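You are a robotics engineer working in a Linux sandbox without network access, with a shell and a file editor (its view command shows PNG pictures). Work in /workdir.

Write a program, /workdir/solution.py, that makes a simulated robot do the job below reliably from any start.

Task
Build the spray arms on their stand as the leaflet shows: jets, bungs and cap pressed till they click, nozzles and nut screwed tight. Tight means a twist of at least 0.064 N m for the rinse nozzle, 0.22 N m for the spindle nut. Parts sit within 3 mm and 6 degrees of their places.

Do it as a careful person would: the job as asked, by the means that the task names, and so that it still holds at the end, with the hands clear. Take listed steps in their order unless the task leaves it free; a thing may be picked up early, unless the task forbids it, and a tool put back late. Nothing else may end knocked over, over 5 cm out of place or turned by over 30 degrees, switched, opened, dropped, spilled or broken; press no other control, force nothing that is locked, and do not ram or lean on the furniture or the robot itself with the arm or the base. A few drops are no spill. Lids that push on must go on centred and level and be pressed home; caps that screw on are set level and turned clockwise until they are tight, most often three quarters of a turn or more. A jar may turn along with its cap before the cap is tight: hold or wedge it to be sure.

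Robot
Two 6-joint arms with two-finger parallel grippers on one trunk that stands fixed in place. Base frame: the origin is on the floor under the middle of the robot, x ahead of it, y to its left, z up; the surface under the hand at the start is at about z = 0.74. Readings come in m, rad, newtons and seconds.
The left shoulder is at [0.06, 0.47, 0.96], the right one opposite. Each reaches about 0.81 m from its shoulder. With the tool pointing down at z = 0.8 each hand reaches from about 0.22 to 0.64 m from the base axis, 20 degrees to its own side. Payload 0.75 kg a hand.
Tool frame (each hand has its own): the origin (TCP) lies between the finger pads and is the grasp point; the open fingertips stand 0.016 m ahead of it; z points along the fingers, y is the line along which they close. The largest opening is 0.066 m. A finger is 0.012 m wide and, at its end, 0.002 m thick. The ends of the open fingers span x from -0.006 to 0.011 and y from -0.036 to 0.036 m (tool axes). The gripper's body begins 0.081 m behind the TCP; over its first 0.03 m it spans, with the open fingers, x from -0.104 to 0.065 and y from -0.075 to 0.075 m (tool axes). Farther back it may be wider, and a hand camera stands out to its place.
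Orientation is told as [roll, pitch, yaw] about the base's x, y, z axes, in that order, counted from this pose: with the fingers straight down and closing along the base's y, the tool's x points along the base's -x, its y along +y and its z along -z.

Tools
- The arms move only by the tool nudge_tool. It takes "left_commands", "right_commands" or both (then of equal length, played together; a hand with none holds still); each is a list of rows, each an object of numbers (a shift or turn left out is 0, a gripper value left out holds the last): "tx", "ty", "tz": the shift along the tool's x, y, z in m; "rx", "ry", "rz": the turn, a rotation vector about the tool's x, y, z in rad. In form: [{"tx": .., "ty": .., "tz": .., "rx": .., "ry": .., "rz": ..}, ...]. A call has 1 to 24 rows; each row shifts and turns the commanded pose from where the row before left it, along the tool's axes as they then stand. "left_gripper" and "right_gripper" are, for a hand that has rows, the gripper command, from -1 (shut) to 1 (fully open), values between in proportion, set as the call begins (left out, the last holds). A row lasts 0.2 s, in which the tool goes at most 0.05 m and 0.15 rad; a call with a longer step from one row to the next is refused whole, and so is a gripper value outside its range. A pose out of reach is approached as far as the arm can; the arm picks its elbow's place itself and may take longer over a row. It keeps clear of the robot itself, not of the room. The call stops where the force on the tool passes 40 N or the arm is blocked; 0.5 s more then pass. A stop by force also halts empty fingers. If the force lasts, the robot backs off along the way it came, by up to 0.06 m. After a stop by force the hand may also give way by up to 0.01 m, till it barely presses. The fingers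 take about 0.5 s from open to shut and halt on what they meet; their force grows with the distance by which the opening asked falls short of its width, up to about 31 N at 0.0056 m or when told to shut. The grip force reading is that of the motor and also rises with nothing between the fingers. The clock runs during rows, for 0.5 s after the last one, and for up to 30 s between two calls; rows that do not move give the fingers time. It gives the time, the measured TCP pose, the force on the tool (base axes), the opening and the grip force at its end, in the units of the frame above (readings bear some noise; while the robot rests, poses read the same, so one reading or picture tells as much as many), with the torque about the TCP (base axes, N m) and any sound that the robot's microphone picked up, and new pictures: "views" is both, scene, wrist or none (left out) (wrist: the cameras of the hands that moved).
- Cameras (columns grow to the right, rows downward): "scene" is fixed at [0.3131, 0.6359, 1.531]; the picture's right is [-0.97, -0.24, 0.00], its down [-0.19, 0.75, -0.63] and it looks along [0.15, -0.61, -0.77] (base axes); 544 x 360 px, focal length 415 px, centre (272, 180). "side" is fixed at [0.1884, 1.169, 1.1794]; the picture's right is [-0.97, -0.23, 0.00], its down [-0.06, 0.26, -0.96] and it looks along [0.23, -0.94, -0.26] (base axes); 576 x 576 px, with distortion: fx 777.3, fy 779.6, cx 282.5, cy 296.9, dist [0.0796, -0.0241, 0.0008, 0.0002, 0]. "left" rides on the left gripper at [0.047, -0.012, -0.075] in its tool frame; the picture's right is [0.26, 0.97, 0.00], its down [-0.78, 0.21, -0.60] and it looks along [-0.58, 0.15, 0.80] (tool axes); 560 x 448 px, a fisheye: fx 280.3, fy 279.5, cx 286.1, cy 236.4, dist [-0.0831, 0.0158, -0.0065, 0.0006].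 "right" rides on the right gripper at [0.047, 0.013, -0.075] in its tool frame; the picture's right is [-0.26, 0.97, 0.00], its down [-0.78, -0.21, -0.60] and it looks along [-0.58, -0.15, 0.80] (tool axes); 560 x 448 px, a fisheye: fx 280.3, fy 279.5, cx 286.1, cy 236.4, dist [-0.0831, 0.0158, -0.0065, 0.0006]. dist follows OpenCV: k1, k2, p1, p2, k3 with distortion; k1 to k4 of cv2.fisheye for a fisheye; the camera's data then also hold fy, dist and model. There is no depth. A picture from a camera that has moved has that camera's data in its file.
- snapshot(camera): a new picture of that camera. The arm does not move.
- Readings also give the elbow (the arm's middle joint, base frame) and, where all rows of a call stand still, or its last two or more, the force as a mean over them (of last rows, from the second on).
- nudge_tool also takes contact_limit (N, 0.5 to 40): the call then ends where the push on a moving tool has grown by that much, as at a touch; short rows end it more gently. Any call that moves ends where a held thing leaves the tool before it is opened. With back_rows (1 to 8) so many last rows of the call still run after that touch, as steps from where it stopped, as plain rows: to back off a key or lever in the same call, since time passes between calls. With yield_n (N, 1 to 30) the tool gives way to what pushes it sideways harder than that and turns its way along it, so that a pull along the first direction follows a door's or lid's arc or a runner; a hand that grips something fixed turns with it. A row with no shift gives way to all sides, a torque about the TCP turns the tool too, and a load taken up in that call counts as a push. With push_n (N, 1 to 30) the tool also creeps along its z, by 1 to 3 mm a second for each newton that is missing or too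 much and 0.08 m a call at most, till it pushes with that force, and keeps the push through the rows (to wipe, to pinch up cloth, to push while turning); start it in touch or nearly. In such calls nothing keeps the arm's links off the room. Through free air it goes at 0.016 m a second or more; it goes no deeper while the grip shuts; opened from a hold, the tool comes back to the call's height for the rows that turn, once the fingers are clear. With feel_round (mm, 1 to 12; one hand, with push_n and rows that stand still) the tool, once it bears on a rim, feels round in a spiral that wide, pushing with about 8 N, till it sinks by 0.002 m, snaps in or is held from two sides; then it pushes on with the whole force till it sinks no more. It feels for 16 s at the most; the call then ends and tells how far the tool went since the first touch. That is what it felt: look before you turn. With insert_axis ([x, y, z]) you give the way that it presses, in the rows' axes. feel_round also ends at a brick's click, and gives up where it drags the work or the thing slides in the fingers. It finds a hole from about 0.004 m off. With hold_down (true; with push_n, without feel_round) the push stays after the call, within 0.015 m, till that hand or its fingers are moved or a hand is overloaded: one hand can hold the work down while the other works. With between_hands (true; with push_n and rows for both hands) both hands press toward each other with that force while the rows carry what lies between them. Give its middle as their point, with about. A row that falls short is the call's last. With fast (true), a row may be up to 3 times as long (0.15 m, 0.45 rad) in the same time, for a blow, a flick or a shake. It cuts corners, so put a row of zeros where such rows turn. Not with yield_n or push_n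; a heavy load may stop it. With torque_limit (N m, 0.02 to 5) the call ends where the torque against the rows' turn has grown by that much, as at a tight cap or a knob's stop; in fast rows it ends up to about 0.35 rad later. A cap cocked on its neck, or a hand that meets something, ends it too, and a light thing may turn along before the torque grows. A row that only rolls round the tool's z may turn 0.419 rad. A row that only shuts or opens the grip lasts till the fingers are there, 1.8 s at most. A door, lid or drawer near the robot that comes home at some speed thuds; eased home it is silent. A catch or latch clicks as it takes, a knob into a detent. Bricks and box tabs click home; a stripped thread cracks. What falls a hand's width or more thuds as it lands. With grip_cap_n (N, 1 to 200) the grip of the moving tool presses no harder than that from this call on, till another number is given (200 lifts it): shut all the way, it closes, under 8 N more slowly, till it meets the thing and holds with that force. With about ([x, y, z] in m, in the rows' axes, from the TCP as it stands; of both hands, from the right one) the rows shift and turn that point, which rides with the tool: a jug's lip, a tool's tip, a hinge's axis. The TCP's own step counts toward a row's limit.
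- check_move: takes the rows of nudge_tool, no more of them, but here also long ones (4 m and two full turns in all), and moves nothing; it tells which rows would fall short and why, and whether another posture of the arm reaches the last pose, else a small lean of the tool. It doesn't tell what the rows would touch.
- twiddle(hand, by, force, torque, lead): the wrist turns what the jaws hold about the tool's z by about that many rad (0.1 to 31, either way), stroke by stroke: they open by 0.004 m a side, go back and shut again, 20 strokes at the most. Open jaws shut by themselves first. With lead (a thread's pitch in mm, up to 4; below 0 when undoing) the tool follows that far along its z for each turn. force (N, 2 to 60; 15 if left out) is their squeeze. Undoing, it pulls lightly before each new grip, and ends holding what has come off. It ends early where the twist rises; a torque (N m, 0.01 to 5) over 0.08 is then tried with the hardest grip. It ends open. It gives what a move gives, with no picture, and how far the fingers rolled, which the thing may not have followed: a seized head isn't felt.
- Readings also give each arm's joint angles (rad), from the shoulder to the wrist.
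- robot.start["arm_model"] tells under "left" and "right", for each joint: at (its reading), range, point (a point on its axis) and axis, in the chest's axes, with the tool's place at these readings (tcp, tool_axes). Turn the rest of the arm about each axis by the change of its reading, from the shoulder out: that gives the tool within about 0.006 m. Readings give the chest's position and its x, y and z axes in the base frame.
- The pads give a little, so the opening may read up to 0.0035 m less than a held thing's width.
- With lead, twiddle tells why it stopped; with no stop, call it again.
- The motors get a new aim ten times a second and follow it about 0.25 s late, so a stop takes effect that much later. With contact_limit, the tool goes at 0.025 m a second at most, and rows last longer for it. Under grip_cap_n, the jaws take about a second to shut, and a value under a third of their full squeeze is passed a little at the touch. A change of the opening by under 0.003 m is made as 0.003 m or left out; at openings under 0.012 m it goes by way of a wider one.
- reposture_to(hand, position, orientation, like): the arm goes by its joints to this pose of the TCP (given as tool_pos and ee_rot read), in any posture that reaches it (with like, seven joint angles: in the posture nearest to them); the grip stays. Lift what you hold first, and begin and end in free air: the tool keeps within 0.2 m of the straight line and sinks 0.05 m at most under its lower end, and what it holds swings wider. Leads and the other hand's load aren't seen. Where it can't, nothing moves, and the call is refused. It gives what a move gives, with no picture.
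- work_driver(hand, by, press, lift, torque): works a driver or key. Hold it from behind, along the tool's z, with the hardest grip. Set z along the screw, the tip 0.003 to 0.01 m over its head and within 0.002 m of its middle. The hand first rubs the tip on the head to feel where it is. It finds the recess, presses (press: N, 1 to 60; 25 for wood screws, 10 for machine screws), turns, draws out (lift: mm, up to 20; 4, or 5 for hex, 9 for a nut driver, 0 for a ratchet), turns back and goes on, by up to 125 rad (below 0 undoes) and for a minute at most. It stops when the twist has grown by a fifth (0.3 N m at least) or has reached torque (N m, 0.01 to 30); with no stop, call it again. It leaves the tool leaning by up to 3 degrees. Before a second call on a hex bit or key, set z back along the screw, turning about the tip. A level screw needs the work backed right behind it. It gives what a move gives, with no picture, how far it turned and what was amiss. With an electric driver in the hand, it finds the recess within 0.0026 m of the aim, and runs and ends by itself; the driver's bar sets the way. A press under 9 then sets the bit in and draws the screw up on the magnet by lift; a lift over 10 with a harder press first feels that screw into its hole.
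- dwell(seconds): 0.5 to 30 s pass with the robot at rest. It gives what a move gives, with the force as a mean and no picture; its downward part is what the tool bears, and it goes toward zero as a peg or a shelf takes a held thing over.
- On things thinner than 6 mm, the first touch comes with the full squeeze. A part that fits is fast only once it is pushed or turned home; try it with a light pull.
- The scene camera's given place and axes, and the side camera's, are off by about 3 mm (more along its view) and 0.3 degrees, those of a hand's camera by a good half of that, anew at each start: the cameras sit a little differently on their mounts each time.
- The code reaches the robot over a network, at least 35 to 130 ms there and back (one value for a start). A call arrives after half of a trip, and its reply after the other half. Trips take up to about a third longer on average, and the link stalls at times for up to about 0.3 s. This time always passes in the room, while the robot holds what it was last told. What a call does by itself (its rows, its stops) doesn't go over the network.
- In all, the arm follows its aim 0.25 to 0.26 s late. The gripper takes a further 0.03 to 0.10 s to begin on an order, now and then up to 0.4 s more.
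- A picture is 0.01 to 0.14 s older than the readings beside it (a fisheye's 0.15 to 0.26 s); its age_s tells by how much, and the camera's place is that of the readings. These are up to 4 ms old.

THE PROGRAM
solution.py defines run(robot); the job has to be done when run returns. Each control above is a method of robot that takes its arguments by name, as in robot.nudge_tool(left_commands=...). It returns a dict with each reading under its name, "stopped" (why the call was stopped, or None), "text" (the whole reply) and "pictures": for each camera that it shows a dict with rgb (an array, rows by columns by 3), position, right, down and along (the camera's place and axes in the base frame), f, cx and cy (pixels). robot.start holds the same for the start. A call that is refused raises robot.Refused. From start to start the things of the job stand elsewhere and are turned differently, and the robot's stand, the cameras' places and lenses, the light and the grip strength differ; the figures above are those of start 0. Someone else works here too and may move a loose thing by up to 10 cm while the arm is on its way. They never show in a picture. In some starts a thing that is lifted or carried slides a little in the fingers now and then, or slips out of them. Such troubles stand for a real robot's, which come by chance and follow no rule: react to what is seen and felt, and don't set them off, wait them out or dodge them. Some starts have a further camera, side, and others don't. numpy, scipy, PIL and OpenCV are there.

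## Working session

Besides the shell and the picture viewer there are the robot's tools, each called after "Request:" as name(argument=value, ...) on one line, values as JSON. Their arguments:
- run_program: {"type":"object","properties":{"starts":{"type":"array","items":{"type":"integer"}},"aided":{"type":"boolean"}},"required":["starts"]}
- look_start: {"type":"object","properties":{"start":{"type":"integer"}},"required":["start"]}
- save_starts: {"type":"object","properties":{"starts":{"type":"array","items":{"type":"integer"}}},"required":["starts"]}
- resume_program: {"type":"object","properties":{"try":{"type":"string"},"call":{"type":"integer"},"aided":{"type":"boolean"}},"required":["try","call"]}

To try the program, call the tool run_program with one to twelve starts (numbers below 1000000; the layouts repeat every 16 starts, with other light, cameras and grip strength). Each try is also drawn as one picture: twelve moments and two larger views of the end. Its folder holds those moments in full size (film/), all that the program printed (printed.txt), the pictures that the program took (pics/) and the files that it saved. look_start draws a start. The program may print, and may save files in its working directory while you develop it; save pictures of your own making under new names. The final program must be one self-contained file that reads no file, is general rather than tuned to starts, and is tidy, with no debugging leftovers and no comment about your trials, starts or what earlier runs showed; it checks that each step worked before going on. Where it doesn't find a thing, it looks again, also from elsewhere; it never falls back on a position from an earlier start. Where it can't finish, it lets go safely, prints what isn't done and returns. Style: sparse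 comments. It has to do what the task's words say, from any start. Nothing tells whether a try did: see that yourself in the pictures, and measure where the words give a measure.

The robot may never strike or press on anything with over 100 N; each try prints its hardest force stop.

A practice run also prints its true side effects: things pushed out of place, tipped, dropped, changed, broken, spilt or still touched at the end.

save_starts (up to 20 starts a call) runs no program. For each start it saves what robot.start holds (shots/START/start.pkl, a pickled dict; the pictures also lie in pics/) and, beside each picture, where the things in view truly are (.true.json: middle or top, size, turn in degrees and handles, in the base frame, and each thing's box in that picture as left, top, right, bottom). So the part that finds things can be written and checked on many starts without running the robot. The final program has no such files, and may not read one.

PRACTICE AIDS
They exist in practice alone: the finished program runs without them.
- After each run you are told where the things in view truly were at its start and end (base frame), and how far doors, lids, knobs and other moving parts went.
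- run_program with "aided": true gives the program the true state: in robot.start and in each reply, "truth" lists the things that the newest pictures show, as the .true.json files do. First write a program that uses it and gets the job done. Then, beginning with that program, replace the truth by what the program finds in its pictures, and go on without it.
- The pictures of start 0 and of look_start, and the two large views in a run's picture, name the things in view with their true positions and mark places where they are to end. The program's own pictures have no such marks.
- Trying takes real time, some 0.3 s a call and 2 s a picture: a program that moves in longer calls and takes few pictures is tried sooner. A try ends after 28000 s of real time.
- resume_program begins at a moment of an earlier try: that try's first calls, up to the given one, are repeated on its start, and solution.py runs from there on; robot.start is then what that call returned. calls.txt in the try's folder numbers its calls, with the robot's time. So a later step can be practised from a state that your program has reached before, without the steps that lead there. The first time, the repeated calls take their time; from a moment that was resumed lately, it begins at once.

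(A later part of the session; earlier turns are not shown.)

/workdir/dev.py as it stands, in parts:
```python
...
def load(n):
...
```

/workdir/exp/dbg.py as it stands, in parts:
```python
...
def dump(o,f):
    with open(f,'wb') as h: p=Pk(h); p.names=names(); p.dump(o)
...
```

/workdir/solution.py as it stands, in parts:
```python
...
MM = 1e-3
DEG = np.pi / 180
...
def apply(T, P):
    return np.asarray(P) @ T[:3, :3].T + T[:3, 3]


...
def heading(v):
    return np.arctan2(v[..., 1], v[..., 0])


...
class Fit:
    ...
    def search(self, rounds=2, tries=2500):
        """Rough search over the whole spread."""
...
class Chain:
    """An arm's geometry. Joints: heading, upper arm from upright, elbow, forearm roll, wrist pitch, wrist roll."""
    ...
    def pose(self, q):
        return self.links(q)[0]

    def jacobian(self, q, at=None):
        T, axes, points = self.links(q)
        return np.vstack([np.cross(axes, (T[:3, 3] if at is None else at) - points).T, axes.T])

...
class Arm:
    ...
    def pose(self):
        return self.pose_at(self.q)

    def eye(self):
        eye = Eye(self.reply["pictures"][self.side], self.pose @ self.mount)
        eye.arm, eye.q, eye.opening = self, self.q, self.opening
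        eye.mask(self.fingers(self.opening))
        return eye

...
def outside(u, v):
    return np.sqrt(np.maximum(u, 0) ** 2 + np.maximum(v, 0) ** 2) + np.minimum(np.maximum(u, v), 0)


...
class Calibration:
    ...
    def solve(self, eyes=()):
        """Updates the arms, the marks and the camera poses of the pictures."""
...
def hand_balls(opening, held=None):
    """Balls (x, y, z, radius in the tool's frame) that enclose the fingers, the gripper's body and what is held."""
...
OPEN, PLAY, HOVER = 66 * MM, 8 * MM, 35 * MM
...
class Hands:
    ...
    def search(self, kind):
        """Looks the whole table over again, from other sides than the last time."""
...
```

```bash
cd /workdir && cat > an2.py <<'EOF'
import pickle,numpy as np,collections,re
np.set_printoptions(precision=1,suppress=True,linewidth=220,floatmode='fixed',sign=' ')
for s,side,k in ((0,'left',0),(10,'right',3)):
    D=[d for d in pickle.load(open('runs/027_start%d/D.pkl'%s,'rb')) if d['side']==side and d['tag']!='go' and d['tag'][0]==k]
    q0=D[0]['q']; print(np.round(q0*57.3),'lead',D[0]['fr'][0]*1e3,'band',D[0]['fr'][1]*1e3)
    for d in D: print('%-8s'%d['tag'][1],'q',' '.join('%5.1f'%v for v in (d['q']-q0)*1e3),'  aim-q-lead',' '.join('%5.1f'%v for v in (d['aim']-d['q']-d['fr'][0])*1e3),' tcp',' '.join('%5.1f'%v for v in d['J']@(d['q']-q0)*1e3))
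EOF
python3 an2.py
```

```text
[-17.0  32.0  82.0   0.0  66.0   4.0] lead [ -0.1 -17.1  -7.8   0.2  -0.4  -0.5] band [  1.9  12.6   7.0   2.5   3.8   3.0]
step8    q   0.0   0.0   0.0   0.0   0.0   0.0   aim-q-lead  -1.0  11.3  10.3  -2.6   4.4  -3.8  tcp   0.0   0.0   0.0   0.0   0.0   0.0
step8    q  -1.5  -2.5   0.7   2.1   2.1  -1.8   aim-q-lead   0.5  13.8   9.5  -4.7   2.3  -2.0  tcp  -0.6  -0.1   0.9   1.9  -0.2  -0.6
step8    q  -0.2  -2.8   2.0   0.2   3.6   0.3   aim-q-lead  -0.9  14.1   8.2  -2.9   0.8  -4.1  tcp  -1.2   0.3   0.7   1.0   2.6  -0.5
step8    q  -4.8   0.6  -1.6   2.4   2.0  -5.5   aim-q-lead   3.8  10.8  11.8  -5.1   2.4   1.7  tcp  -0.4  -1.6   0.2   2.4   0.3  -0.3
step8    q  -2.0   0.7   0.3   0.2   1.9  -5.2   aim-q-lead   1.0  10.6  10.0  -2.9   2.5   1.5  tcp  -0.7  -0.7  -0.4   1.0   2.7   3.1
step20   q  -0.9  -2.9   3.6   1.9  -0.6  -2.3   aim-q-lead  -0.1  14.2   6.6  -4.6   5.1  -1.5  tcp  -0.8   0.2   0.3   1.7  -0.4   0.6
step20   q  -1.4  -5.9   7.2   2.1  -2.4  -1.7   aim-q-lead   0.3  17.2   3.0  -4.8   6.8  -2.1  tcp  -1.5   0.2   0.6   1.5  -1.6  -0.5
step20   q  -3.4  -1.2  -3.6   2.2   6.5  -3.7   aim-q-lead   2.3  12.5  13.9  -4.8  -2.1  -0.1  tcp  -0.4  -1.0   1.5   2.4   1.0  -0.5
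step20   q  -3.6  -2.5  -1.1   3.2   2.1  -6.5   aim-q-lead   2.6  13.8  11.4  -5.8   2.3   2.8  tcp  -0.2  -1.0   1.4   2.3  -2.3   1.7
step20   q   0.1  -4.2  -0.2  -1.8   6.2  -3.7   aim-q-lead  -1.1  15.5  10.5  -0.8  -1.8  -0.1  tcp  -0.9  -0.0   1.9  -1.1   2.1   4.5
ramp20   q  -1.1  -1.4   3.4   2.6   5.0  -5.2   aim-q-lead   0.0  12.7   6.8  -5.3  -0.6   1.5  tcp  -1.9   0.6  -0.3   4.4   5.9   3.1
ramp20   q   5.2  -0.2   1.8  -2.7  -2.2   3.5   aim-q-lead  -6.2  11.5   8.5   0.0   6.6  -7.3  tcp   0.4   1.7  -0.4  -2.5   0.1   2.8
ramp20   q   0.3  -1.5  -0.1   4.7   1.6  -3.4   aim-q-lead  -1.3  12.9  10.4  -7.4   2.8  -0.3  tcp   0.1   1.0   0.7   4.1  -1.3   1.8
ramp20   q   0.1   0.8   0.3   3.8   1.8  -4.9   aim-q-lead  -1.1  10.5   9.9  -6.4   2.6   1.2  tcp  -0.3   0.9  -0.5   4.1   1.8   3.5
ramp20   q  -0.7  -5.3   6.6   0.1   1.8  -5.5   aim-q-lead  -0.3  16.5   3.7  -2.8   2.6   1.7  tcp  -2.1   0.4   0.5   1.0   2.9   4.7
slow12   q   1.8  -6.3   8.5  -0.1  -0.9   2.9   aim-q-lead  -2.9  17.5   1.7  -2.6   5.3  -6.7  tcp  -1.9   1.4   0.4   0.4   1.4  -1.1
slow12   q   0.2  -1.1   2.3   0.1   1.8  -2.0   aim-q-lead  -1.2  12.4   7.9  -2.8   2.6  -1.8  tcp  -1.0   0.4  -0.2   1.0   2.8   2.1
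slow12   q  -0.2  -2.9   7.5  -0.1  -3.3  -0.1   aim-q-lead  -0.8  14.1   2.8  -2.6   7.7  -3.7  tcp  -1.5   0.4  -0.8   0.3   1.2  -0.1
slow12   q  -1.1  -3.2   5.4   2.4  -2.5  -3.2   aim-q-lead   0.0  14.5   4.8  -5.1   6.9  -0.5  tcp  -1.0   0.3  -0.1   2.0  -0.9   1.1
slow12   q  -1.6  -1.4   3.4   2.4   3.6  -3.4   aim-q-lead   0.5  12.7   6.8  -5.0   0.8  -0.4  tcp  -1.7   0.3  -0.3   3.7   4.8   0.9
shoulder q  -1.9   7.6   3.8   2.3  -0.0  -3.5   aim-q-lead   0.3  15.6  -0.4   0.0   3.6   0.1  tcp  -1.8   0.1  -4.4   5.4  10.3   0.7
shoulder q  -1.7  21.7   4.0   2.0   0.3  -3.4   aim-q-lead  -0.2  10.5  -0.2   0.3  -0.4  -0.1  tcp  -2.9   0.5 -10.5   9.5  24.3   0.8
shoulder q  -1.7  -1.3   3.5   2.1   3.6  -3.8   aim-q-lead   0.1 -13.6   0.6  -0.0  -3.2   0.4  tcp  -1.8   0.2  -0.4   3.5   5.0   1.2
dith     q  -2.1  -4.3   2.7  -1.1  -0.0  -3.0   aim-q-lead   3.0   3.0   0.6   1.0   0.6   2.3  tcp  -0.9  -0.9   1.1  -1.5  -1.2   1.4
dith     q  -2.4  -5.8   3.3   0.7   5.0  -6.1   aim-q-lead   3.3   4.5  -0.0  -0.9  -4.4   5.3  tcp  -1.9  -0.4   1.6   1.4   2.1   3.4
dith     q  -2.6  -5.8   3.5   2.5   1.9  -3.4   aim-q-lead   3.5   4.5  -0.2  -2.6  -1.3   2.7  tcp  -1.3  -0.3   1.6   2.0  -1.0  -0.2
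dith     q  -1.4  -6.5   3.4   0.5   7.4  -3.0   aim-q-lead   2.3   5.2  -0.1  -0.7  -6.8   2.3  tcp  -2.2   0.1   1.9   1.7   4.0   1.4
[10.0 32.0 83.0 -6.0 53.0 27.0] lead [  0.1 -18.1  -8.0  -0.1  -1.4   0.0] band [  1.9  13.0   7.0   2.5   3.8   3.0]
step8    q   0.0   0.0   0.0   0.0   0.0   0.0   aim-q-lead  -0.9  20.6 -13.8  -8.6   8.6   6.4  tcp   0.0   0.0   0.0   0.0   0.0   0.0
step8    q  -0.9  -2.0   4.4  -0.5  -4.5  -6.5   aim-q-lead  -0.1  22.5 -18.2  -8.1  13.2  12.9  tcp  -0.3  -0.5  -0.2  -1.3  -1.8   6.1
step8    q   0.3   2.8  -2.2  -3.7  -0.1  -0.5   aim-q-lead  -1.3  17.7 -11.6  -4.9   8.8   7.0  tcp   0.7  -0.3  -0.6  -3.5  -0.1   2.4
step8    q   0.8   3.1  -1.7  -4.5   0.2   0.5   aim-q-lead  -1.7  17.5 -12.1  -4.1   8.4   6.0  tcp   0.4  -0.3  -0.9  -4.2   0.9   2.2
step8    q   0.9   4.3  -3.5  -7.1   3.9   4.3   aim-q-lead  -1.8  16.3 -10.3  -1.4   4.7   2.1  tcp   0.3  -0.7  -1.0  -6.4   3.3  -0.7
step20   q  -0.3   4.3  -3.1  -3.8   2.1   2.7   aim-q-lead  -0.7  16.3 -10.7  -4.8   6.5   3.8  tcp   0.5  -0.7  -1.1  -3.5   2.5  -1.4
step20   q  -1.5   2.5  -3.0  -3.8   4.3  -4.4   aim-q-lead   0.6  18.0 -10.8  -4.8   4.4  10.9  tcp   0.2  -1.4  -0.4  -5.2   3.3   4.0
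step20   q   0.4  -2.9   6.8  -4.9  -7.9   2.5   aim-q-lead  -1.3  23.5 -20.6  -3.6  16.6   4.0  tcp  -0.3  -0.6  -0.3  -2.8  -4.8   0.9
step20   q  -1.0   1.8  -0.0  -3.2  -1.5   0.6   aim-q-lead   0.1  18.7 -13.8  -5.3  10.1   5.8  tcp   0.4  -0.9  -0.8  -2.7  -0.2  -0.1
step20   q  -0.8   3.3  -3.4  -1.4   3.3  -0.8   aim-q-lead  -0.1  17.3 -10.4  -7.1   5.3   7.2  tcp   0.4  -0.6  -0.6  -2.2   2.9   0.2
ramp20   q  -1.4   2.0  -1.5  -0.1   0.0  -4.5   aim-q-lead   0.4  18.6 -12.3  -8.5   8.6  10.9  tcp   0.4  -0.6  -0.5  -1.2   0.7   3.0
ramp20   q  -0.3   2.4  -5.1  -2.1   4.2  -4.1   aim-q-lead  -0.6  18.2  -8.8  -6.5   4.4  10.5  tcp   0.7  -0.4   0.3  -3.2   1.3   4.1
ramp20   q   1.7   2.8  -2.1  -3.7   2.7   2.6   aim-q-lead  -2.7  17.8 -11.7  -4.9   6.0   3.8  tcp  -0.0   0.2  -0.7  -3.4   2.6   0.5
ramp20   q  -0.3   3.1  -3.4  -1.6   1.6  -6.1   aim-q-lead  -0.6  17.5 -10.4  -6.9   7.1  12.5  tcp   0.7  -0.3  -0.4  -3.1   1.2   6.1
ramp20   q  -0.4   0.3   2.1  -3.6  -2.6   0.6   aim-q-lead  -0.6  20.3 -15.9  -5.0  11.2   5.8  tcp  -0.0  -0.7  -0.6  -2.9  -0.7   0.8
slow12   q  -0.4   2.6  -2.8  -2.0   2.1  -6.0   aim-q-lead  -0.5  18.0 -11.1  -6.6   6.5  12.5  tcp   0.4  -0.5  -0.4  -3.5   1.8   6.1
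slow12   q   1.8   0.8   1.6  -3.6  -5.0   5.6   aim-q-lead  -2.7  19.7 -15.5  -5.0  13.6   0.8  tcp   0.4   0.4  -0.6  -1.3  -3.2  -1.7
slow12   q   2.5   1.9  -2.7  -4.9   1.8   2.3   aim-q-lead  -3.4  18.7 -11.1  -3.7   6.8   4.1  tcp   0.4   0.5  -0.1  -4.1   0.1   2.1
slow12   q  -0.9   1.9  -3.3   2.3   3.3  -0.6   aim-q-lead  -0.1  18.7 -10.5 -10.9   5.3   7.0  tcp   0.3  -0.0  -0.0   1.5   2.2  -1.6
slow12   q   1.8   3.8  -4.4  -1.9   2.7  -0.4   aim-q-lead  -2.7  16.8  -9.4  -6.7   6.0   6.9  tcp   0.6   0.6  -0.5  -2.3   1.7   2.7
shoulder q   1.5   8.1  -4.8   8.6   2.4  -2.1   aim-q-lead   0.2  20.8   0.4 -10.6   0.2   1.7  tcp   0.1   2.1  -2.6   6.1   7.0  -0.2
shoulder q   1.4  15.6  -4.7  19.4   2.1  -6.1   aim-q-lead   0.2  17.5  -0.2 -10.8   0.3   4.0  tcp  -0.7   3.6  -6.3  13.5  16.1  -1.2
shoulder q   1.2 -16.7  -4.8  28.8   2.1  -9.5   aim-q-lead   0.2  -4.8   0.3  -9.5   0.1   3.3  tcp   0.9   5.4   9.1  27.1 -14.2  -1.4
dith     q   0.4  -2.3  -3.3   1.9   3.8  -2.5   aim-q-lead   0.6   9.9  -3.5 -13.0   1.0   5.9  tcp   0.4   0.5   2.0   1.3  -1.4   1.7
dith     q   0.1  -1.4  -3.1  -3.2   4.2  -0.1   aim-q-lead   0.8   8.9  -3.7  -7.9   0.6   3.6  tcp   0.4  -0.4   1.5  -3.0  -0.9   1.2
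dith     q  -0.1   1.0  -3.4  -3.9   5.6   2.6   aim-q-lead   1.0   6.6  -3.4  -7.2  -0.8   0.8  tcp   0.1  -0.7   0.4  -3.7   2.3  -1.5
dith     q   0.6  -3.2  -1.2  -3.5   2.4   0.7   aim-q-lead   0.4  10.7  -5.6  -7.6   2.5   2.7  tcp   0.2  -0.3   1.9  -2.7  -2.6   1.1
```

```bash
cd /workdir && cat > an3.py <<'EOF'
import pickle,numpy as np,collections,re
from solution import *
np.set_printoptions(precision=1,suppress=True,linewidth=220,floatmode='fixed',sign=' ')
st=pickle.load(open('shots/0/start.pkl','rb'))
ch={s:Chain(st['arm_model'][s],np.array(st['chest position'])) for s in('left','right')}
def adj(c,q):
    p=c.pose(q)[:3,3]-np.array([.35,0,.95]); K=np.array([[0,p[2],-p[1]],[-p[2],0,p[0]],[p[1],-p[0],0]])
    return np.linalg.solve(c.jacobian(q),np.block([[np.eye(3),K],[np.zeros((3,3)),np.eye(3)]]))
for s in (0,4,10):
  for side in ch:
    D=[d for d in pickle.load(open('runs/027_start%d/D.pkl'%s,'rb')) if d['side']==side and d['tag']!='go' and d['tag'][1] in('ramp20','slow12','step8')]
    A=[];R=[];S=[];Js=[]
    for k in range(6):
        g=[d for d in D if d['tag'][0]==k]; q=np.mean([d['q'] for d in g],0); lead,band=g[0]['fr']
        r=g[0]['aim']-q-lead
        dd=[d for d in pickle.load(open('runs/027_start%d/D.pkl'%s,'rb')) if d['side']==side and d['tag']!='go' and d['tag'][0]==k and d['tag'][1]=='dith'][0]
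        sg=np.sign(g[0]['aim']-dd['aim'])
        R.append(r-sg*band); S.append(sg); A.append(adj(ch[side],q)); Js.append(g[0]['J'])
    R=np.array(R);S=np.array(S)
    M=np.vstack(A); y=(R-S*.0012).ravel(); x=np.linalg.lstsq(M,y,rcond=None)[0]; res=(y-M@x).reshape(-1,6)
    print(s,side,'E',x*1e3,'raw rms',np.sqrt((R**2).mean(0))*1e3,'res',np.sqrt((res**2).mean(0))*1e3)
    if s==10:
        for k in range(6): print('   ',S[k],R[k]*1e3,res[k]*1e3,'tcp',Js[k]@R[k]*1e3)
EOF
python3 an3.py
```

```text
0 left E [ 0.6  2.4  0.7 -0.5  1.6 -1.0] raw rms [ 5.7  4.6  6.5  2.0  4.4  7.5] res [ 2.7  3.0  5.7  1.0  3.8  3.5]
0 right E [-0.4 -0.1  1.7 -0.5 -0.8  0.4] raw rms [ 1.2  3.2  3.5  1.9  4.4  1.8] res [ 1.0  2.3  3.4  1.6  2.5  1.4]
4 left E [ 3.1  0.2  1.4 -0.6 -0.8  2.1] raw rms [  4.0   6.8  12.9   1.2   8.3   3.8] res [ 2.9  2.5  4.1  1.2  3.7  3.0]
4 right E [ 0.7  0.8  0.8  0.4 -2.6 -2.0] raw rms [ 2.4  3.0  4.8  2.0  1.9  3.3] res [ 2.1  1.8  4.5  1.8  1.5  2.1]
10 left E [-1.4  0.9 -0.2 -0.5  0.2 -2.4] raw rms [ 1.5  1.8  4.7  2.8  5.6  4.4] res [ 1.1  1.8  4.3  1.6  5.1  2.4]
    [ 1.0  1.0  1.0  1.0 -1.0 -1.0] [ 0.8  1.2 -0.7  0.5  2.3 -0.1] [-1.3  1.8 -6.5 -0.2  6.2 -2.4] tcp [-0.2  0.5 -0.3  1.3  2.5  0.7]
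    [ 1.0  1.0  1.0 -1.0 -1.0 -1.0] [ 2.3  0.3 -0.5 -0.5  2.5 -0.2] [-0.4 -1.6 -2.5  2.3  4.3 -3.7] tcp [-0.4  0.9 -0.1 -1.0  2.2  2.2]
    [-1.0  1.0 -1.0 -1.0  1.0  1.0] [ 0.9  0.6 -0.7  0.0  0.1  2.4] [ 0.9  0.6 -3.0  1.8  1.1 -2.6] tcp [ 0.2  0.4 -0.1  0.0 -0.0 -1.6]
    [ 1.0  1.0 -1.0  1.0 -1.0 -1.0] [ 1.2 -2.5  5.9  0.3 -3.4  2.8] [-0.9 -2.3  3.1  0.2  0.8  0.7] tcp [-0.8  0.8 -0.5  0.8  0.4 -2.1]
    [-1.0  1.0 -1.0  1.0 -1.0 -1.0] [-0.1 -1.5  8.9 -0.1 -9.9  3.8] [-0.1 -1.6  6.6 -0.8 -6.4  1.3] tcp [-0.6  0.0 -1.8 -0.6 -2.5 -3.9]
    [-1.0  1.0  1.0  1.0  1.0 -1.0] [ 2.2  3.0  4.3 -6.8 -8.1  9.3] [ 1.9  2.3  0.6 -2.4 -7.5  2.6] tcp [-0.1  0.6 -2.3 -0.8 -0.8 -2.2]
10 right E [ 0.1 -0.5 -2.8 -5.7  1.3  0.9] raw rms [ 2.1  4.7  4.2  7.1  3.0  3.0] res [ 1.7  1.0  1.3  3.9  1.9  1.1]
    [ 1.0  1.0  1.0 -1.0 -1.0  1.0] [ 1.6  2.0 -3.3 -0.0  1.8  2.5] [-1.1 -1.6  0.3  7.2  0.4 -0.7] tcp [ 0.6  0.7 -0.1  0.1  0.5 -0.9]
    [-1.0  1.0 -1.0 -1.0 -1.0 -1.0] [ 1.1  4.4 -2.0 -4.2 -0.8  1.4] [ 1.3  0.3  2.3  3.2 -1.6  0.6] tcp [ 0.5 -0.1 -1.5 -3.8  1.2  1.1]
    [-1.0  1.0 -1.0  1.0  1.0  1.0] [ 2.1  5.0 -5.1 -5.3  1.8  3.9] [ 2.1  0.4  0.3 -0.7 -1.7  1.3] tcp [ 0.7  0.1 -1.1 -5.2  1.5 -0.8]
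    [-1.0  1.0 -1.0  1.0  1.0  1.0] [ 0.6  5.6 -5.2 -8.6  4.2  4.3] [ 1.0  1.3 -1.6 -3.4  1.2  0.5] tcp [ 0.8 -1.0 -1.1 -7.7  2.9 -0.3]
    [ 1.0  1.0 -1.0 -1.0 -1.0  1.0] [  2.2   3.7  -5.8 -10.6   4.6   3.0] [-0.5  0.4 -0.8 -3.2  3.7 -0.8] tcp [ 0.5 -1.1 -0.1 -9.5  3.9  2.7]
    [-1.0  1.0 -1.0 -1.0  1.0 -1.0] [-3.5  6.4 -1.9 -8.5  2.6 -1.8] [-2.8  1.3  0.9 -2.2  0.2 -1.9] tcp [  1.0  -3.1  -2.6 -10.4   3.2   1.1]
```

```bash
cd /workdir && cat > an4.py <<'EOF'
import pickle,numpy as np,collections,re
from solution import *
np.set_printoptions(precision=3,suppress=True,linewidth=220)
B=[];F=[]
why=collections.Counter()
for s in (0,4,10):
  for c in pickle.load(open('runs/027_start%d/C.pkl'%s,'rb')):
    m=re.search(r'\(row (\d+): ([^;]*); short by ([\d.]+) m',c['text'])
    if not m: F.append((s,c['side'],c['way'][-1])); why['ok' if 'every' in c['text'] else c['text'][:60]]+=1; continue
    k=int(m.group(1))-1; why[m.group(2)+(' early' if k<6 else '')]+=1
    if k>=6 and 'body' in m.group(2):
        T=c['way'][k].copy(); T[0,3]+=float(m.group(3)); B.append((s,c['side'],T))
print(why)
pickle.dump((B,F),open('v/body.pkl','wb'))
balls=hand_balls(OPEN)
rows=[]
for s,side,T in B:
    C=apply(T,balls[:,:3]); w=apply(T,[0,0,-.2]); i=(C[:,0]-balls[:,3]).argmin()
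    rows.append((abs(T[1,3]),s,side[0],T[:3,3],w,round(heading(T[:3,1])/DEG-90),round(np.arcsin(-T[2,0])/DEG),C[i],balls[i]))
for r in sorted(rows,key=lambda r:r[0])[::4]: print(*r[1:])
EOF
python3 an4.py
```

```text
Counter({"the arm would meet the robot's body": 288, 'ok': 102})
0 r [0.235 0.001 0.793] [0.244 0.011 0.992] 49 -4 [0.151 0.007 0.887] [ 0.057  0.067 -0.091  0.014]
10 l [ 0.228 -0.009  0.833] [0.195 0.089 1.004] -72 31 [0.134 0.06  0.882] [ 0.057 -0.067 -0.091  0.014]
0 l [0.327 0.013 0.852] [ 0.182 -0.073  0.959] -149 -57 [ 0.182 -0.073  0.959] [ 0.    0.   -0.2   0.06]
10 r [ 0.202 -0.022  0.831] [ 0.258 -0.039  1.022] -16 -17 [ 0.157 -0.079  0.934] [ 0.057 -0.067 -0.091  0.014]
4 l [ 0.339 -0.039  0.841] [ 0.193 -0.022  0.977] -186 -47 [ 0.193 -0.022  0.977] [ 0.    0.   -0.2   0.06]
4 l [0.214 0.049 0.846] [0.204 0.023 1.044] -111 -8 [ 0.112 -0.027  0.922] [-0.096 -0.067 -0.091  0.014]
0 r [0.337 0.055 0.788] [ 0.195 -0.005  0.915] -157 -50 [ 0.195 -0.005  0.915] [ 0.    0.   -0.2   0.06]
0 l [ 0.233 -0.064  0.803] [0.241 0.028 0.981] -95 28 [ 0.163 -0.101  0.929] [-0.096 -0.067 -0.091  0.014]
10 r [ 0.254 -0.069  0.762] [ 0.221 -0.087  0.958] 28 11 [ 0.158 -0.045  0.841] [ 0.057  0.067 -0.091  0.014]
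0 r [ 0.273 -0.072  0.773] [ 0.171 -0.055  0.944] -10 31 [ 0.171 -0.055  0.944] [ 0.    0.   -0.2   0.06]
4 l [0.215 0.082 0.82 ] [0.229 0.09  1.019] 31 -5 [0.138 0.114 0.915] [ 0.057  0.067 -0.091  0.014]
10 l [ 0.252 -0.084  0.798] [0.212 0.025 0.961] -70 36 [ 0.155 -0.014  0.839] [ 0.057 -0.067 -0.091  0.014]
10 r [ 0.281 -0.088  0.823] [ 0.125 -0.057  0.944] -11 53 [ 0.125 -0.057  0.944] [ 0.    0.   -0.2   0.06]
10 l [0.223 0.09  0.819] [0.243 0.064 1.016] -53 -10 [0.145 0.083 0.918] [ 0.057 -0.067 -0.091  0.014]
0 r [ 0.219 -0.098  0.815] [ 0.287 -0.208  0.967] -58 -40 [ 0.17  -0.146  0.921] [ 0.057 -0.067 -0.091  0.014]
0 l [0.257 0.105 0.766] [0.242 0.147 0.961] -70 13 [0.168 0.154 0.842] [ 0.057 -0.067 -0.091  0.014]
10 r [ 0.288 -0.115  0.776] [ 0.171 -0.032  0.916] -35 46 [ 0.171 -0.032  0.916] [ 0.    0.   -0.2   0.06]
0 r [ 0.256 -0.119  0.768] [ 0.188 -0.087  0.953] -25 22 [ 0.188 -0.087  0.953] [ 0.    0.   -0.2   0.06]
0 l [0.232 0.125 0.763] [0.276 0.197 0.945] 58 -25 [0.168 0.149 0.87 ] [ 0.057  0.067 -0.091  0.014]
10 r [ 0.321 -0.137  0.762] [ 0.217 -0.06   0.915] -217 -40 [ 0.217 -0.06   0.915] [ 0.    0.   -0.2   0.06]
0 l [0.26  0.144 0.783] [0.167 0.096 0.953] 27 32 [0.167 0.096 0.953] [ 0.    0.   -0.2   0.06]
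0 l [0.214 0.151 0.852] [0.219 0.082 1.04 ] -266 20 [0.143 0.205 0.971] [-0.096  0.067 -0.091  0.014]
0 r [ 0.33  -0.156  0.8  ] [ 0.183 -0.235  0.91 ] -152 -56 [ 0.183 -0.235  0.91 ] [ 0.    0.   -0.2   0.06]
0 r [ 0.212 -0.163  0.825] [ 0.31  -0.217  0.991] -29 -34 [ 0.183 -0.223  0.933] [ 0.057 -0.067 -0.091  0.014]
10 r [ 0.192 -0.168  0.803] [ 0.321 -0.176  0.955] -184 40 [ 0.174 -0.233  0.935] [-0.096  0.067 -0.091  0.014]
4 r [ 0.271 -0.177  0.818] [ 0.133 -0.113  0.948] -25 49 [ 0.133 -0.113  0.948] [ 0.    0.   -0.2   0.06]
10 l [0.305 0.193 0.766] [0.217 0.099 0.92 ] -133 -40 [0.166 0.142 0.775] [-0.096 -0.067 -0.091  0.014]
0 r [ 0.279 -0.196  0.767] [ 0.172 -0.201  0.936] 3 32 [ 0.172 -0.201  0.936] [ 0.    0.   -0.2   0.06]
0 r [ 0.285 -0.214  0.767] [ 0.22  -0.312  0.929] -123 -36 [ 0.157 -0.287  0.784] [-0.096 -0.067 -0.091  0.014]
10 r [ 0.21  -0.227  0.811] [ 0.34  -0.31   0.938] -213 51 [ 0.182 -0.288  0.943] [-0.096  0.067 -0.091  0.014]
0 r [ 0.231 -0.231  0.813] [ 0.174 -0.196  1.001] -212 -20 [ 0.093 -0.225  0.866] [-0.096  0.067 -0.091  0.014]
10 r [ 0.204 -0.234  0.831] [ 0.331 -0.259  0.984] -11 -40 [ 0.183 -0.265  0.825] [ 0.007 -0.034  0.015  0.001]
10 r [ 0.226 -0.244  0.825] [ 0.224 -0.238  1.025] -70 2 [ 0.142 -0.211  0.914] [ 0.057 -0.067 -0.091  0.014]
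0 l [0.221 0.252 0.823] [0.271 0.169 0.998] -59 -29 [0.161 0.223 0.931] [ 0.057 -0.067 -0.091  0.014]
0 l [0.243 0.267 0.788] [0.236 0.32  0.981] -82 16 [0.166 0.336 0.86 ] [ 0.057 -0.067 -0.091  0.014]
0 l [0.093 0.274 0.856] [0.217 0.383 0.969] -139 56 [0.065 0.338 0.987] [-0.096 -0.067 -0.091  0.014]
0 r [ 0.298 -0.284  0.769] [ 0.23  -0.208  0.942] -228 -31 [ 0.162 -0.232  0.799] [-0.096  0.067 -0.091  0.014]
4 r [ 0.229 -0.289  0.802] [ 0.25  -0.252  0.998] 60 -12 [ 0.153 -0.287  0.904] [ 0.057  0.067 -0.091  0.014]
0 r [ 0.216 -0.297  0.762] [ 0.313 -0.184  0.895] 49 -48 [ 0.185 -0.231  0.865] [ 0.057  0.067 -0.091  0.014]
4 l [0.223 0.304 0.832] [0.222 0.306 1.032] -62 1 [0.137 0.325 0.923] [ 0.057 -0.067 -0.091  0.014]
4 r [ 0.212 -0.316  0.835] [ 0.248 -0.343  1.03 ] -37 -13 [ 0.144 -0.349  0.936] [ 0.057 -0.067 -0.091  0.014]
10 r [ 0.132 -0.324  0.88 ] [-0.012 -0.293  1.016] -12 47 [-0.012 -0.293  1.016] [ 0.    0.   -0.2   0.06]
4 r [ 0.269 -0.329  0.881] [ 0.185 -0.474  0.992] -120 -56 [ 0.185 -0.474  0.992] [ 0.    0.   -0.2   0.06]
4 l [0.088 0.337 0.888] [0.033 0.238 1.053] 61 34 [-0.018  0.283  0.931] [ 0.057  0.067 -0.091  0.014]
0 r [ 0.238 -0.341  0.781] [ 0.24  -0.394  0.974] -268 15 [ 0.168 -0.275  0.894] [-0.096  0.067 -0.091  0.014]
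0 l [0.223 0.346 0.836] [0.196 0.257 1.014] -107 -28 [0.122 0.244 0.873] [-0.096 -0.067 -0.091  0.014]
10 l [0.217 0.348 0.839] [0.218 0.349 1.039] 56 0 [0.13  0.339 0.931] [ 0.057  0.067 -0.091  0.014]
4 l [0.242 0.355 0.771] [0.245 0.345 0.971] -251 3 [0.149 0.419 0.867] [-0.096  0.067 -0.091  0.014]
4 l [0.196 0.37  0.853] [0.201 0.378 1.053] -121 3 [0.092 0.325 0.949] [-0.096 -0.067 -0.091  0.014]
0 l [0.245 0.377 0.798] [0.218 0.341 0.992] -127 -13 [0.122 0.327 0.865] [-0.096 -0.067 -0.091  0.014]
0 r [ 0.262 -0.38   0.842] [ 0.212 -0.525  0.97 ] -109 -50 [ 0.156 -0.482  0.826] [-0.096 -0.067 -0.091  0.014]
0 l [0.184 0.399 0.89 ] [0.353 0.416 0.996] 5 -58 [0.165 0.432 0.889] [0.007 0.034 0.015 0.001]
4 l [0.231 0.407 0.826] [0.208 0.36  1.019] -117 -15 [0.119 0.332 0.889] [-0.096 -0.067 -0.091  0.014]
0 l [0.22  0.412 0.842] [0.141 0.393 1.024] 14 24 [0.141 0.393 1.024] [ 0.    0.   -0.2   0.06]
4 r [ 0.227 -0.418  0.864] [ 0.162 -0.369  1.047] -37 24 [ 0.116 -0.418  0.924] [ 0.057 -0.067 -0.091  0.014]
0 r [ 0.216 -0.428  0.822] [ 0.333 -0.525  0.953] -40 -49 [ 0.182 -0.444  0.818] [ 0.007 -0.034  0.015  0.001]
0 r [ 0.225 -0.436  0.843] [ 0.211 -0.362  1.028] -259 -22 [ 0.136 -0.328  0.891] [-0.096  0.067 -0.091  0.014]
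10 r [ 0.203 -0.441  0.89 ] [ 0.19  -0.463  1.088] 58 7 [ 0.11  -0.464  0.973] [ 0.057  0.067 -0.091  0.014]
4 r [ 0.226 -0.451  0.875] [ 0.18  -0.552  1.042] -115 -34 [ 0.111 -0.542  0.898] [-0.096 -0.067 -0.091  0.014]
10 l [0.22  0.461 0.833] [0.257 0.388 1.015] -63 -24 [0.154 0.443 0.939] [ 0.057 -0.067 -0.091  0.014]
0 l [0.215 0.463 0.821] [0.257 0.431 1.014] -38 -15 [0.149 0.429 0.924] [ 0.057 -0.067 -0.091  0.014]
10 l [0.201 0.469 0.892] [0.239 0.427 1.084] -47 -16 [0.132 0.445 0.995] [ 0.057 -0.067 -0.091  0.014]
10 l [0.205 0.484 0.882] [0.226 0.438 1.075] -246 14 [0.115 0.52  0.994] [-0.096  0.067 -0.091  0.014]
10 l [0.246 0.488 0.87 ] [0.143 0.556 1.028] -33 38 [0.143 0.556 1.028] [ 0.    0.   -0.2   0.06]
10 l [0.228 0.495 0.894] [0.161 0.516 1.081] -197 -20 [0.092 0.468 0.946] [-0.096  0.067 -0.091  0.014]
10 l [0.247 0.5   0.809] [0.218 0.652 0.935] -259 -51 [0.156 0.616 0.791] [-0.096  0.067 -0.091  0.014]
4 r [ 0.239 -0.509  0.805] [ 0.213 -0.532  1.002] 41 10 [ 0.141 -0.506  0.885] [ 0.057  0.067 -0.091  0.014]
4 r [ 0.228 -0.512  0.768] [ 0.283 -0.415  0.934] 61 -34 [ 0.171 -0.476  0.875] [ 0.057  0.067 -0.091  0.014]
10 l [0.212 0.519 0.856] [0.168 0.532 1.051] -17 13 [0.119 0.477 0.931] [ 0.057 -0.067 -0.091  0.014]
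0 r [ 0.245 -0.521  0.882] [ 0.124 -0.624  1.003] -140 -53 [ 0.124 -0.624  1.003] [ 0.    0.   -0.2   0.06]
4 r [ 0.176 -0.537  0.856] [ 0.261 -0.565  1.034] -19 -27 [ 0.145 -0.597  0.963] [ 0.057 -0.067 -0.091  0.014]
4 l [0.209 0.548 0.807] [0.281 0.588 0.99 ] 29 -24 [0.164 0.599 0.914] [ 0.057  0.067 -0.091  0.014]
```

```bash
cd /workdir && cat > an5.py <<'EOF'
import pickle,numpy as np
from solution import *
np.set_printoptions(precision=3,suppress=True,linewidth=220)
B,F=pickle.load(open('v/body.pkl','rb'))
T=np.array([b[2] for b in B]); S=np.array([b[0] for b in B])
def minx(T,P): return ((P[:,:3]@T[:,:3,:3].transpose(0,2,1)+T[:,None,:3,3])[...,0]-P[:,3]).min(1)
base=hand_balls(OPEN)
for name,extra in (('base',[]),('cam',[(-60,0,-150,45)]),('cam2',[(-85,y,-150,20) for y in (-55,55)]),('cam3',[(x,y,-140,14) for x in (-96,57) for y in (-67,67)]),('cam4',[(-96,y,-170,14) for y in (-67,67)]),('wrist',[(0,0,-200,80)]),('-x',[(-110,0,-130,30)]),('+x',[(90,0,-130,30)])):
    P=np.vstack([base]+[np.array(e)[None]*MM for e in extra]); m=minx(T,P)
    mid=np.abs(T[:,1,3])<.2
    print(name,'mid',np.percentile(m[mid],[0,10,50,90,97,100]),'side',np.percentile(m[~mid],[0,10,50,90,97,100]))
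m=minx(T,base)
for i in np.argsort(-m)[:14]:
    C=apply(T[i],base[:,:3]); j=(C[:,0]-base[:,3]).argmin(); print(S[i],B[i][1],round(m[i],3),T[i,:3,3],round(heading(T[i,:3,1])/DEG-90),round(np.arcsin(-T[i,2,0])/DEG),C[j],base[j])
EOF
python3 an5.py
```

```text
base mid [-0.038  0.076  0.132  0.158  0.172  0.182] side [-0.072  0.078  0.13   0.168  0.18   0.182]
cam mid [-0.038  0.075  0.132  0.158  0.172  0.182] side [-0.072  0.078  0.13   0.168  0.18   0.182]
cam2 mid [-0.038  0.074  0.131  0.158  0.172  0.182] side [-0.072  0.076  0.128  0.168  0.18   0.182]
cam3 mid [-0.038  0.073  0.128  0.158  0.172  0.182] side [-0.072  0.073  0.126  0.167  0.18   0.182]
cam4 mid [-0.038  0.074  0.125  0.157  0.172  0.182] side [-0.072  0.073  0.122  0.166  0.18   0.182]
wrist mid [-0.058  0.065  0.128  0.156  0.172  0.182] side [-0.092  0.075  0.128  0.168  0.18   0.182]
-x mid [-0.038  0.074  0.132  0.157  0.172  0.182] side [-0.072  0.075  0.13   0.168  0.18   0.182]
+x mid [-0.038  0.074  0.129  0.157  0.168  0.182] side [-0.072  0.074  0.129  0.165  0.18   0.182]
4 right 0.182 [ 0.209 -0.273  0.825] 19 -44 [ 0.183 -0.245  0.819] [0.007 0.034 0.015 0.001]
10 right 0.182 [ 0.204 -0.234  0.831] -11 -40 [ 0.183 -0.265  0.825] [ 0.007 -0.034  0.015  0.001]
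0 right 0.182 [ 0.217 -0.158  0.801] -40 -57 [ 0.183 -0.174  0.799] [ 0.007 -0.034  0.015  0.001]
0 right 0.181 [ 0.216 -0.428  0.822] -40 -49 [ 0.182 -0.444  0.818] [ 0.007 -0.034  0.015  0.001]
10 right 0.181 [ 0.205 -0.3    0.781] 13 -47 [ 0.182 -0.271  0.776] [0.007 0.034 0.015 0.001]
10 left 0.181 [0.21  0.51  0.788] 23 -55 [0.182 0.536 0.786] [0.007 0.034 0.015 0.001]
0 right 0.18 [ 0.205 -0.373  0.83 ] -14 -50 [ 0.181 -0.403  0.826] [ 0.007 -0.034  0.015  0.001]
10 left 0.18 [0.206 0.34  0.775] 16 -53 [0.181 0.368 0.772] [0.007 0.034 0.015 0.001]
10 right 0.18 [ 0.194 -0.276  0.796] -179 59 [ 0.181 -0.242  0.789] [-0.001 -0.034  0.015  0.001]
4 left 0.18 [0.197 0.549 0.785] 0 -58 [0.181 0.515 0.784] [ 0.007 -0.034  0.015  0.001]
4 left 0.179 [0.206 0.163 0.79 ] 19 -42 [0.18  0.19  0.784] [0.007 0.034 0.015 0.001]
0 right 0.179 [ 0.199 -0.496  0.785] -7 -39 [ 0.18  -0.528  0.779] [ 0.007 -0.034  0.015  0.001]
10 right 0.177 [ 0.209 -0.209  0.841] 29 -57 [ 0.178 -0.187  0.839] [0.007 0.034 0.015 0.001]
10 left 0.175 [0.2   0.51  0.828] -8 -32 [0.189 0.444 0.935] [ 0.057 -0.067 -0.091  0.014]
```

```bash
cd /workdir && cat > an6.py <<'EOF'
import pickle,numpy as np
from solution import *
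np.set_printoptions(precision=3,suppress=True,linewidth=220)
B,F=pickle.load(open('v/body.pkl','rb'))
T=np.array([b[2] for b in B]); S=np.array([b[0] for b in B])
P=hand_balls(OPEN); C=P[:,:3]@T[:,:3,:3].transpose(0,2,1)+T[:,None,:3,3]
for top in (.82,.84,.86,.88):
  for back in (.165,.15,.14):
    g=np.minimum(outside(.182-C[...,0].clip(None,9)*1.0,C[...,2]-top)*0+outside(C[...,0]-.182,C[...,2]-top),C[...,0]-back)-P[:,3]
    m=g.min(1); mid=np.abs(T[:,1,3])<.2
    print(top,back,np.percentile(m[mid],[10,50,90,97,100]),np.percentile(m[~mid],[10,50,90,97,100]))
g=np.minimum(outside(C[...,0]-.182,C[...,2]-.85),C[...,0]-.14)-P[:,3]; m=g.min(1)
for i in np.argsort(-m)[:14]:
    j=g[i].argmin(); print(S[i],B[i][1],round(m[i],3),T[i,:3,3],round(heading(T[i,:3,1])/DEG-90),round(np.arcsin(-T[i,2,0])/DEG),C[i,j],P[j])
EOF
python3 an6.py
```

```text
0.82 0.165 [-0.089 -0.033 -0.007 -0.     0.01 ] [-0.087 -0.037 -0.002  0.     0.011]
0.82 0.15 [-0.074 -0.021 -0.     0.007  0.011] [-0.072 -0.026 -0.     0.006  0.022]
0.82 0.14 [-0.064 -0.012  0.002  0.009  0.011] [-0.062 -0.017  0.003  0.01   0.027]
0.84 0.165 [-0.089 -0.034 -0.008 -0.003 -0.   ] [-0.087 -0.038 -0.003 -0.001  0.007]
0.84 0.15 [-0.074 -0.021 -0.004 -0.001  0.009] [-0.072 -0.027 -0.002  0.     0.015]
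0.84 0.14 [-0.064 -0.016 -0.003 -0.001  0.009] [-0.062 -0.018 -0.001  0.001  0.025]
0.86 0.165 [-0.089 -0.035 -0.012 -0.004 -0.   ] [-0.087 -0.038 -0.006 -0.001  0.   ]
0.86 0.15 [-0.074 -0.028 -0.006 -0.003  0.009] [-0.072 -0.028 -0.003 -0.001  0.013]
0.86 0.14 [-0.064 -0.024 -0.004 -0.003  0.009] [-0.062 -0.022 -0.002 -0.001  0.021]
0.88 0.165 [-0.089 -0.038 -0.015 -0.004 -0.   ] [-0.087 -0.039 -0.009 -0.001  0.   ]
0.88 0.15 [-0.074 -0.03  -0.01  -0.003  0.001] [-0.072 -0.032 -0.005 -0.001  0.001]
0.88 0.14 [-0.064 -0.027 -0.006 -0.003  0.001] [-0.062 -0.027 -0.003 -0.001  0.001]
0 left 0.023 [0.184 0.399 0.89 ] 5 -58 [0.165 0.432 0.889] [0.007 0.034 0.015 0.001]
10 left 0.016 [0.189 0.445 0.878] -14 -44 [0.171 0.414 0.867] [-0.001 -0.034  0.015  0.001]
0 left 0.009 [0.34  0.082 0.766] -177 -37 [0.205 0.142 0.782] [-0.096 -0.067 -0.091  0.014]
4 left 0.003 [0.244 0.436 0.792] -90 11 [0.196 0.429 0.847] [-0.018 -0.048 -0.052  0.011]
4 left 0.001 [0.172 0.549 0.865] 27 -49 [0.142 0.572 0.861] [0.007 0.034 0.015 0.001]
4 right 0.001 [ 0.243 -0.431  0.788] -98 9 [ 0.194 -0.433  0.842] [-0.018 -0.048 -0.052  0.011]
0 left 0.001 [0.213 0.118 0.769] 25 -20 [0.193 0.122 0.86 ] [ 0.047  0.012 -0.08   0.014]
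4 right 0.0 [ 0.209 -0.273  0.825] 19 -44 [ 0.183 -0.245  0.819] [0.007 0.034 0.015 0.001]
4 left -0.0 [0.213 0.349 0.81 ] 31 -37 [0.183 0.371 0.802] [0.007 0.034 0.015 0.001]
0 right -0.0 [ 0.212 -0.163  0.825] -29 -34 [ 0.184 -0.188  0.822] [ 0.008 -0.035  0.01   0.002]
10 right -0.0 [ 0.204 -0.234  0.831] -11 -40 [ 0.183 -0.265  0.825] [ 0.007 -0.034  0.015  0.001]
0 right -0.0 [ 0.217 -0.158  0.801] -40 -57 [ 0.183 -0.174  0.799] [ 0.007 -0.034  0.015  0.001]
0 left -0.0 [0.341 0.298 0.765] -164 -42 [0.196 0.327 0.768] [-0.096 -0.067 -0.091  0.014]
0 right -0.001 [ 0.216 -0.428  0.822] -40 -49 [ 0.182 -0.444  0.818] [ 0.007 -0.034  0.015  0.001]
```

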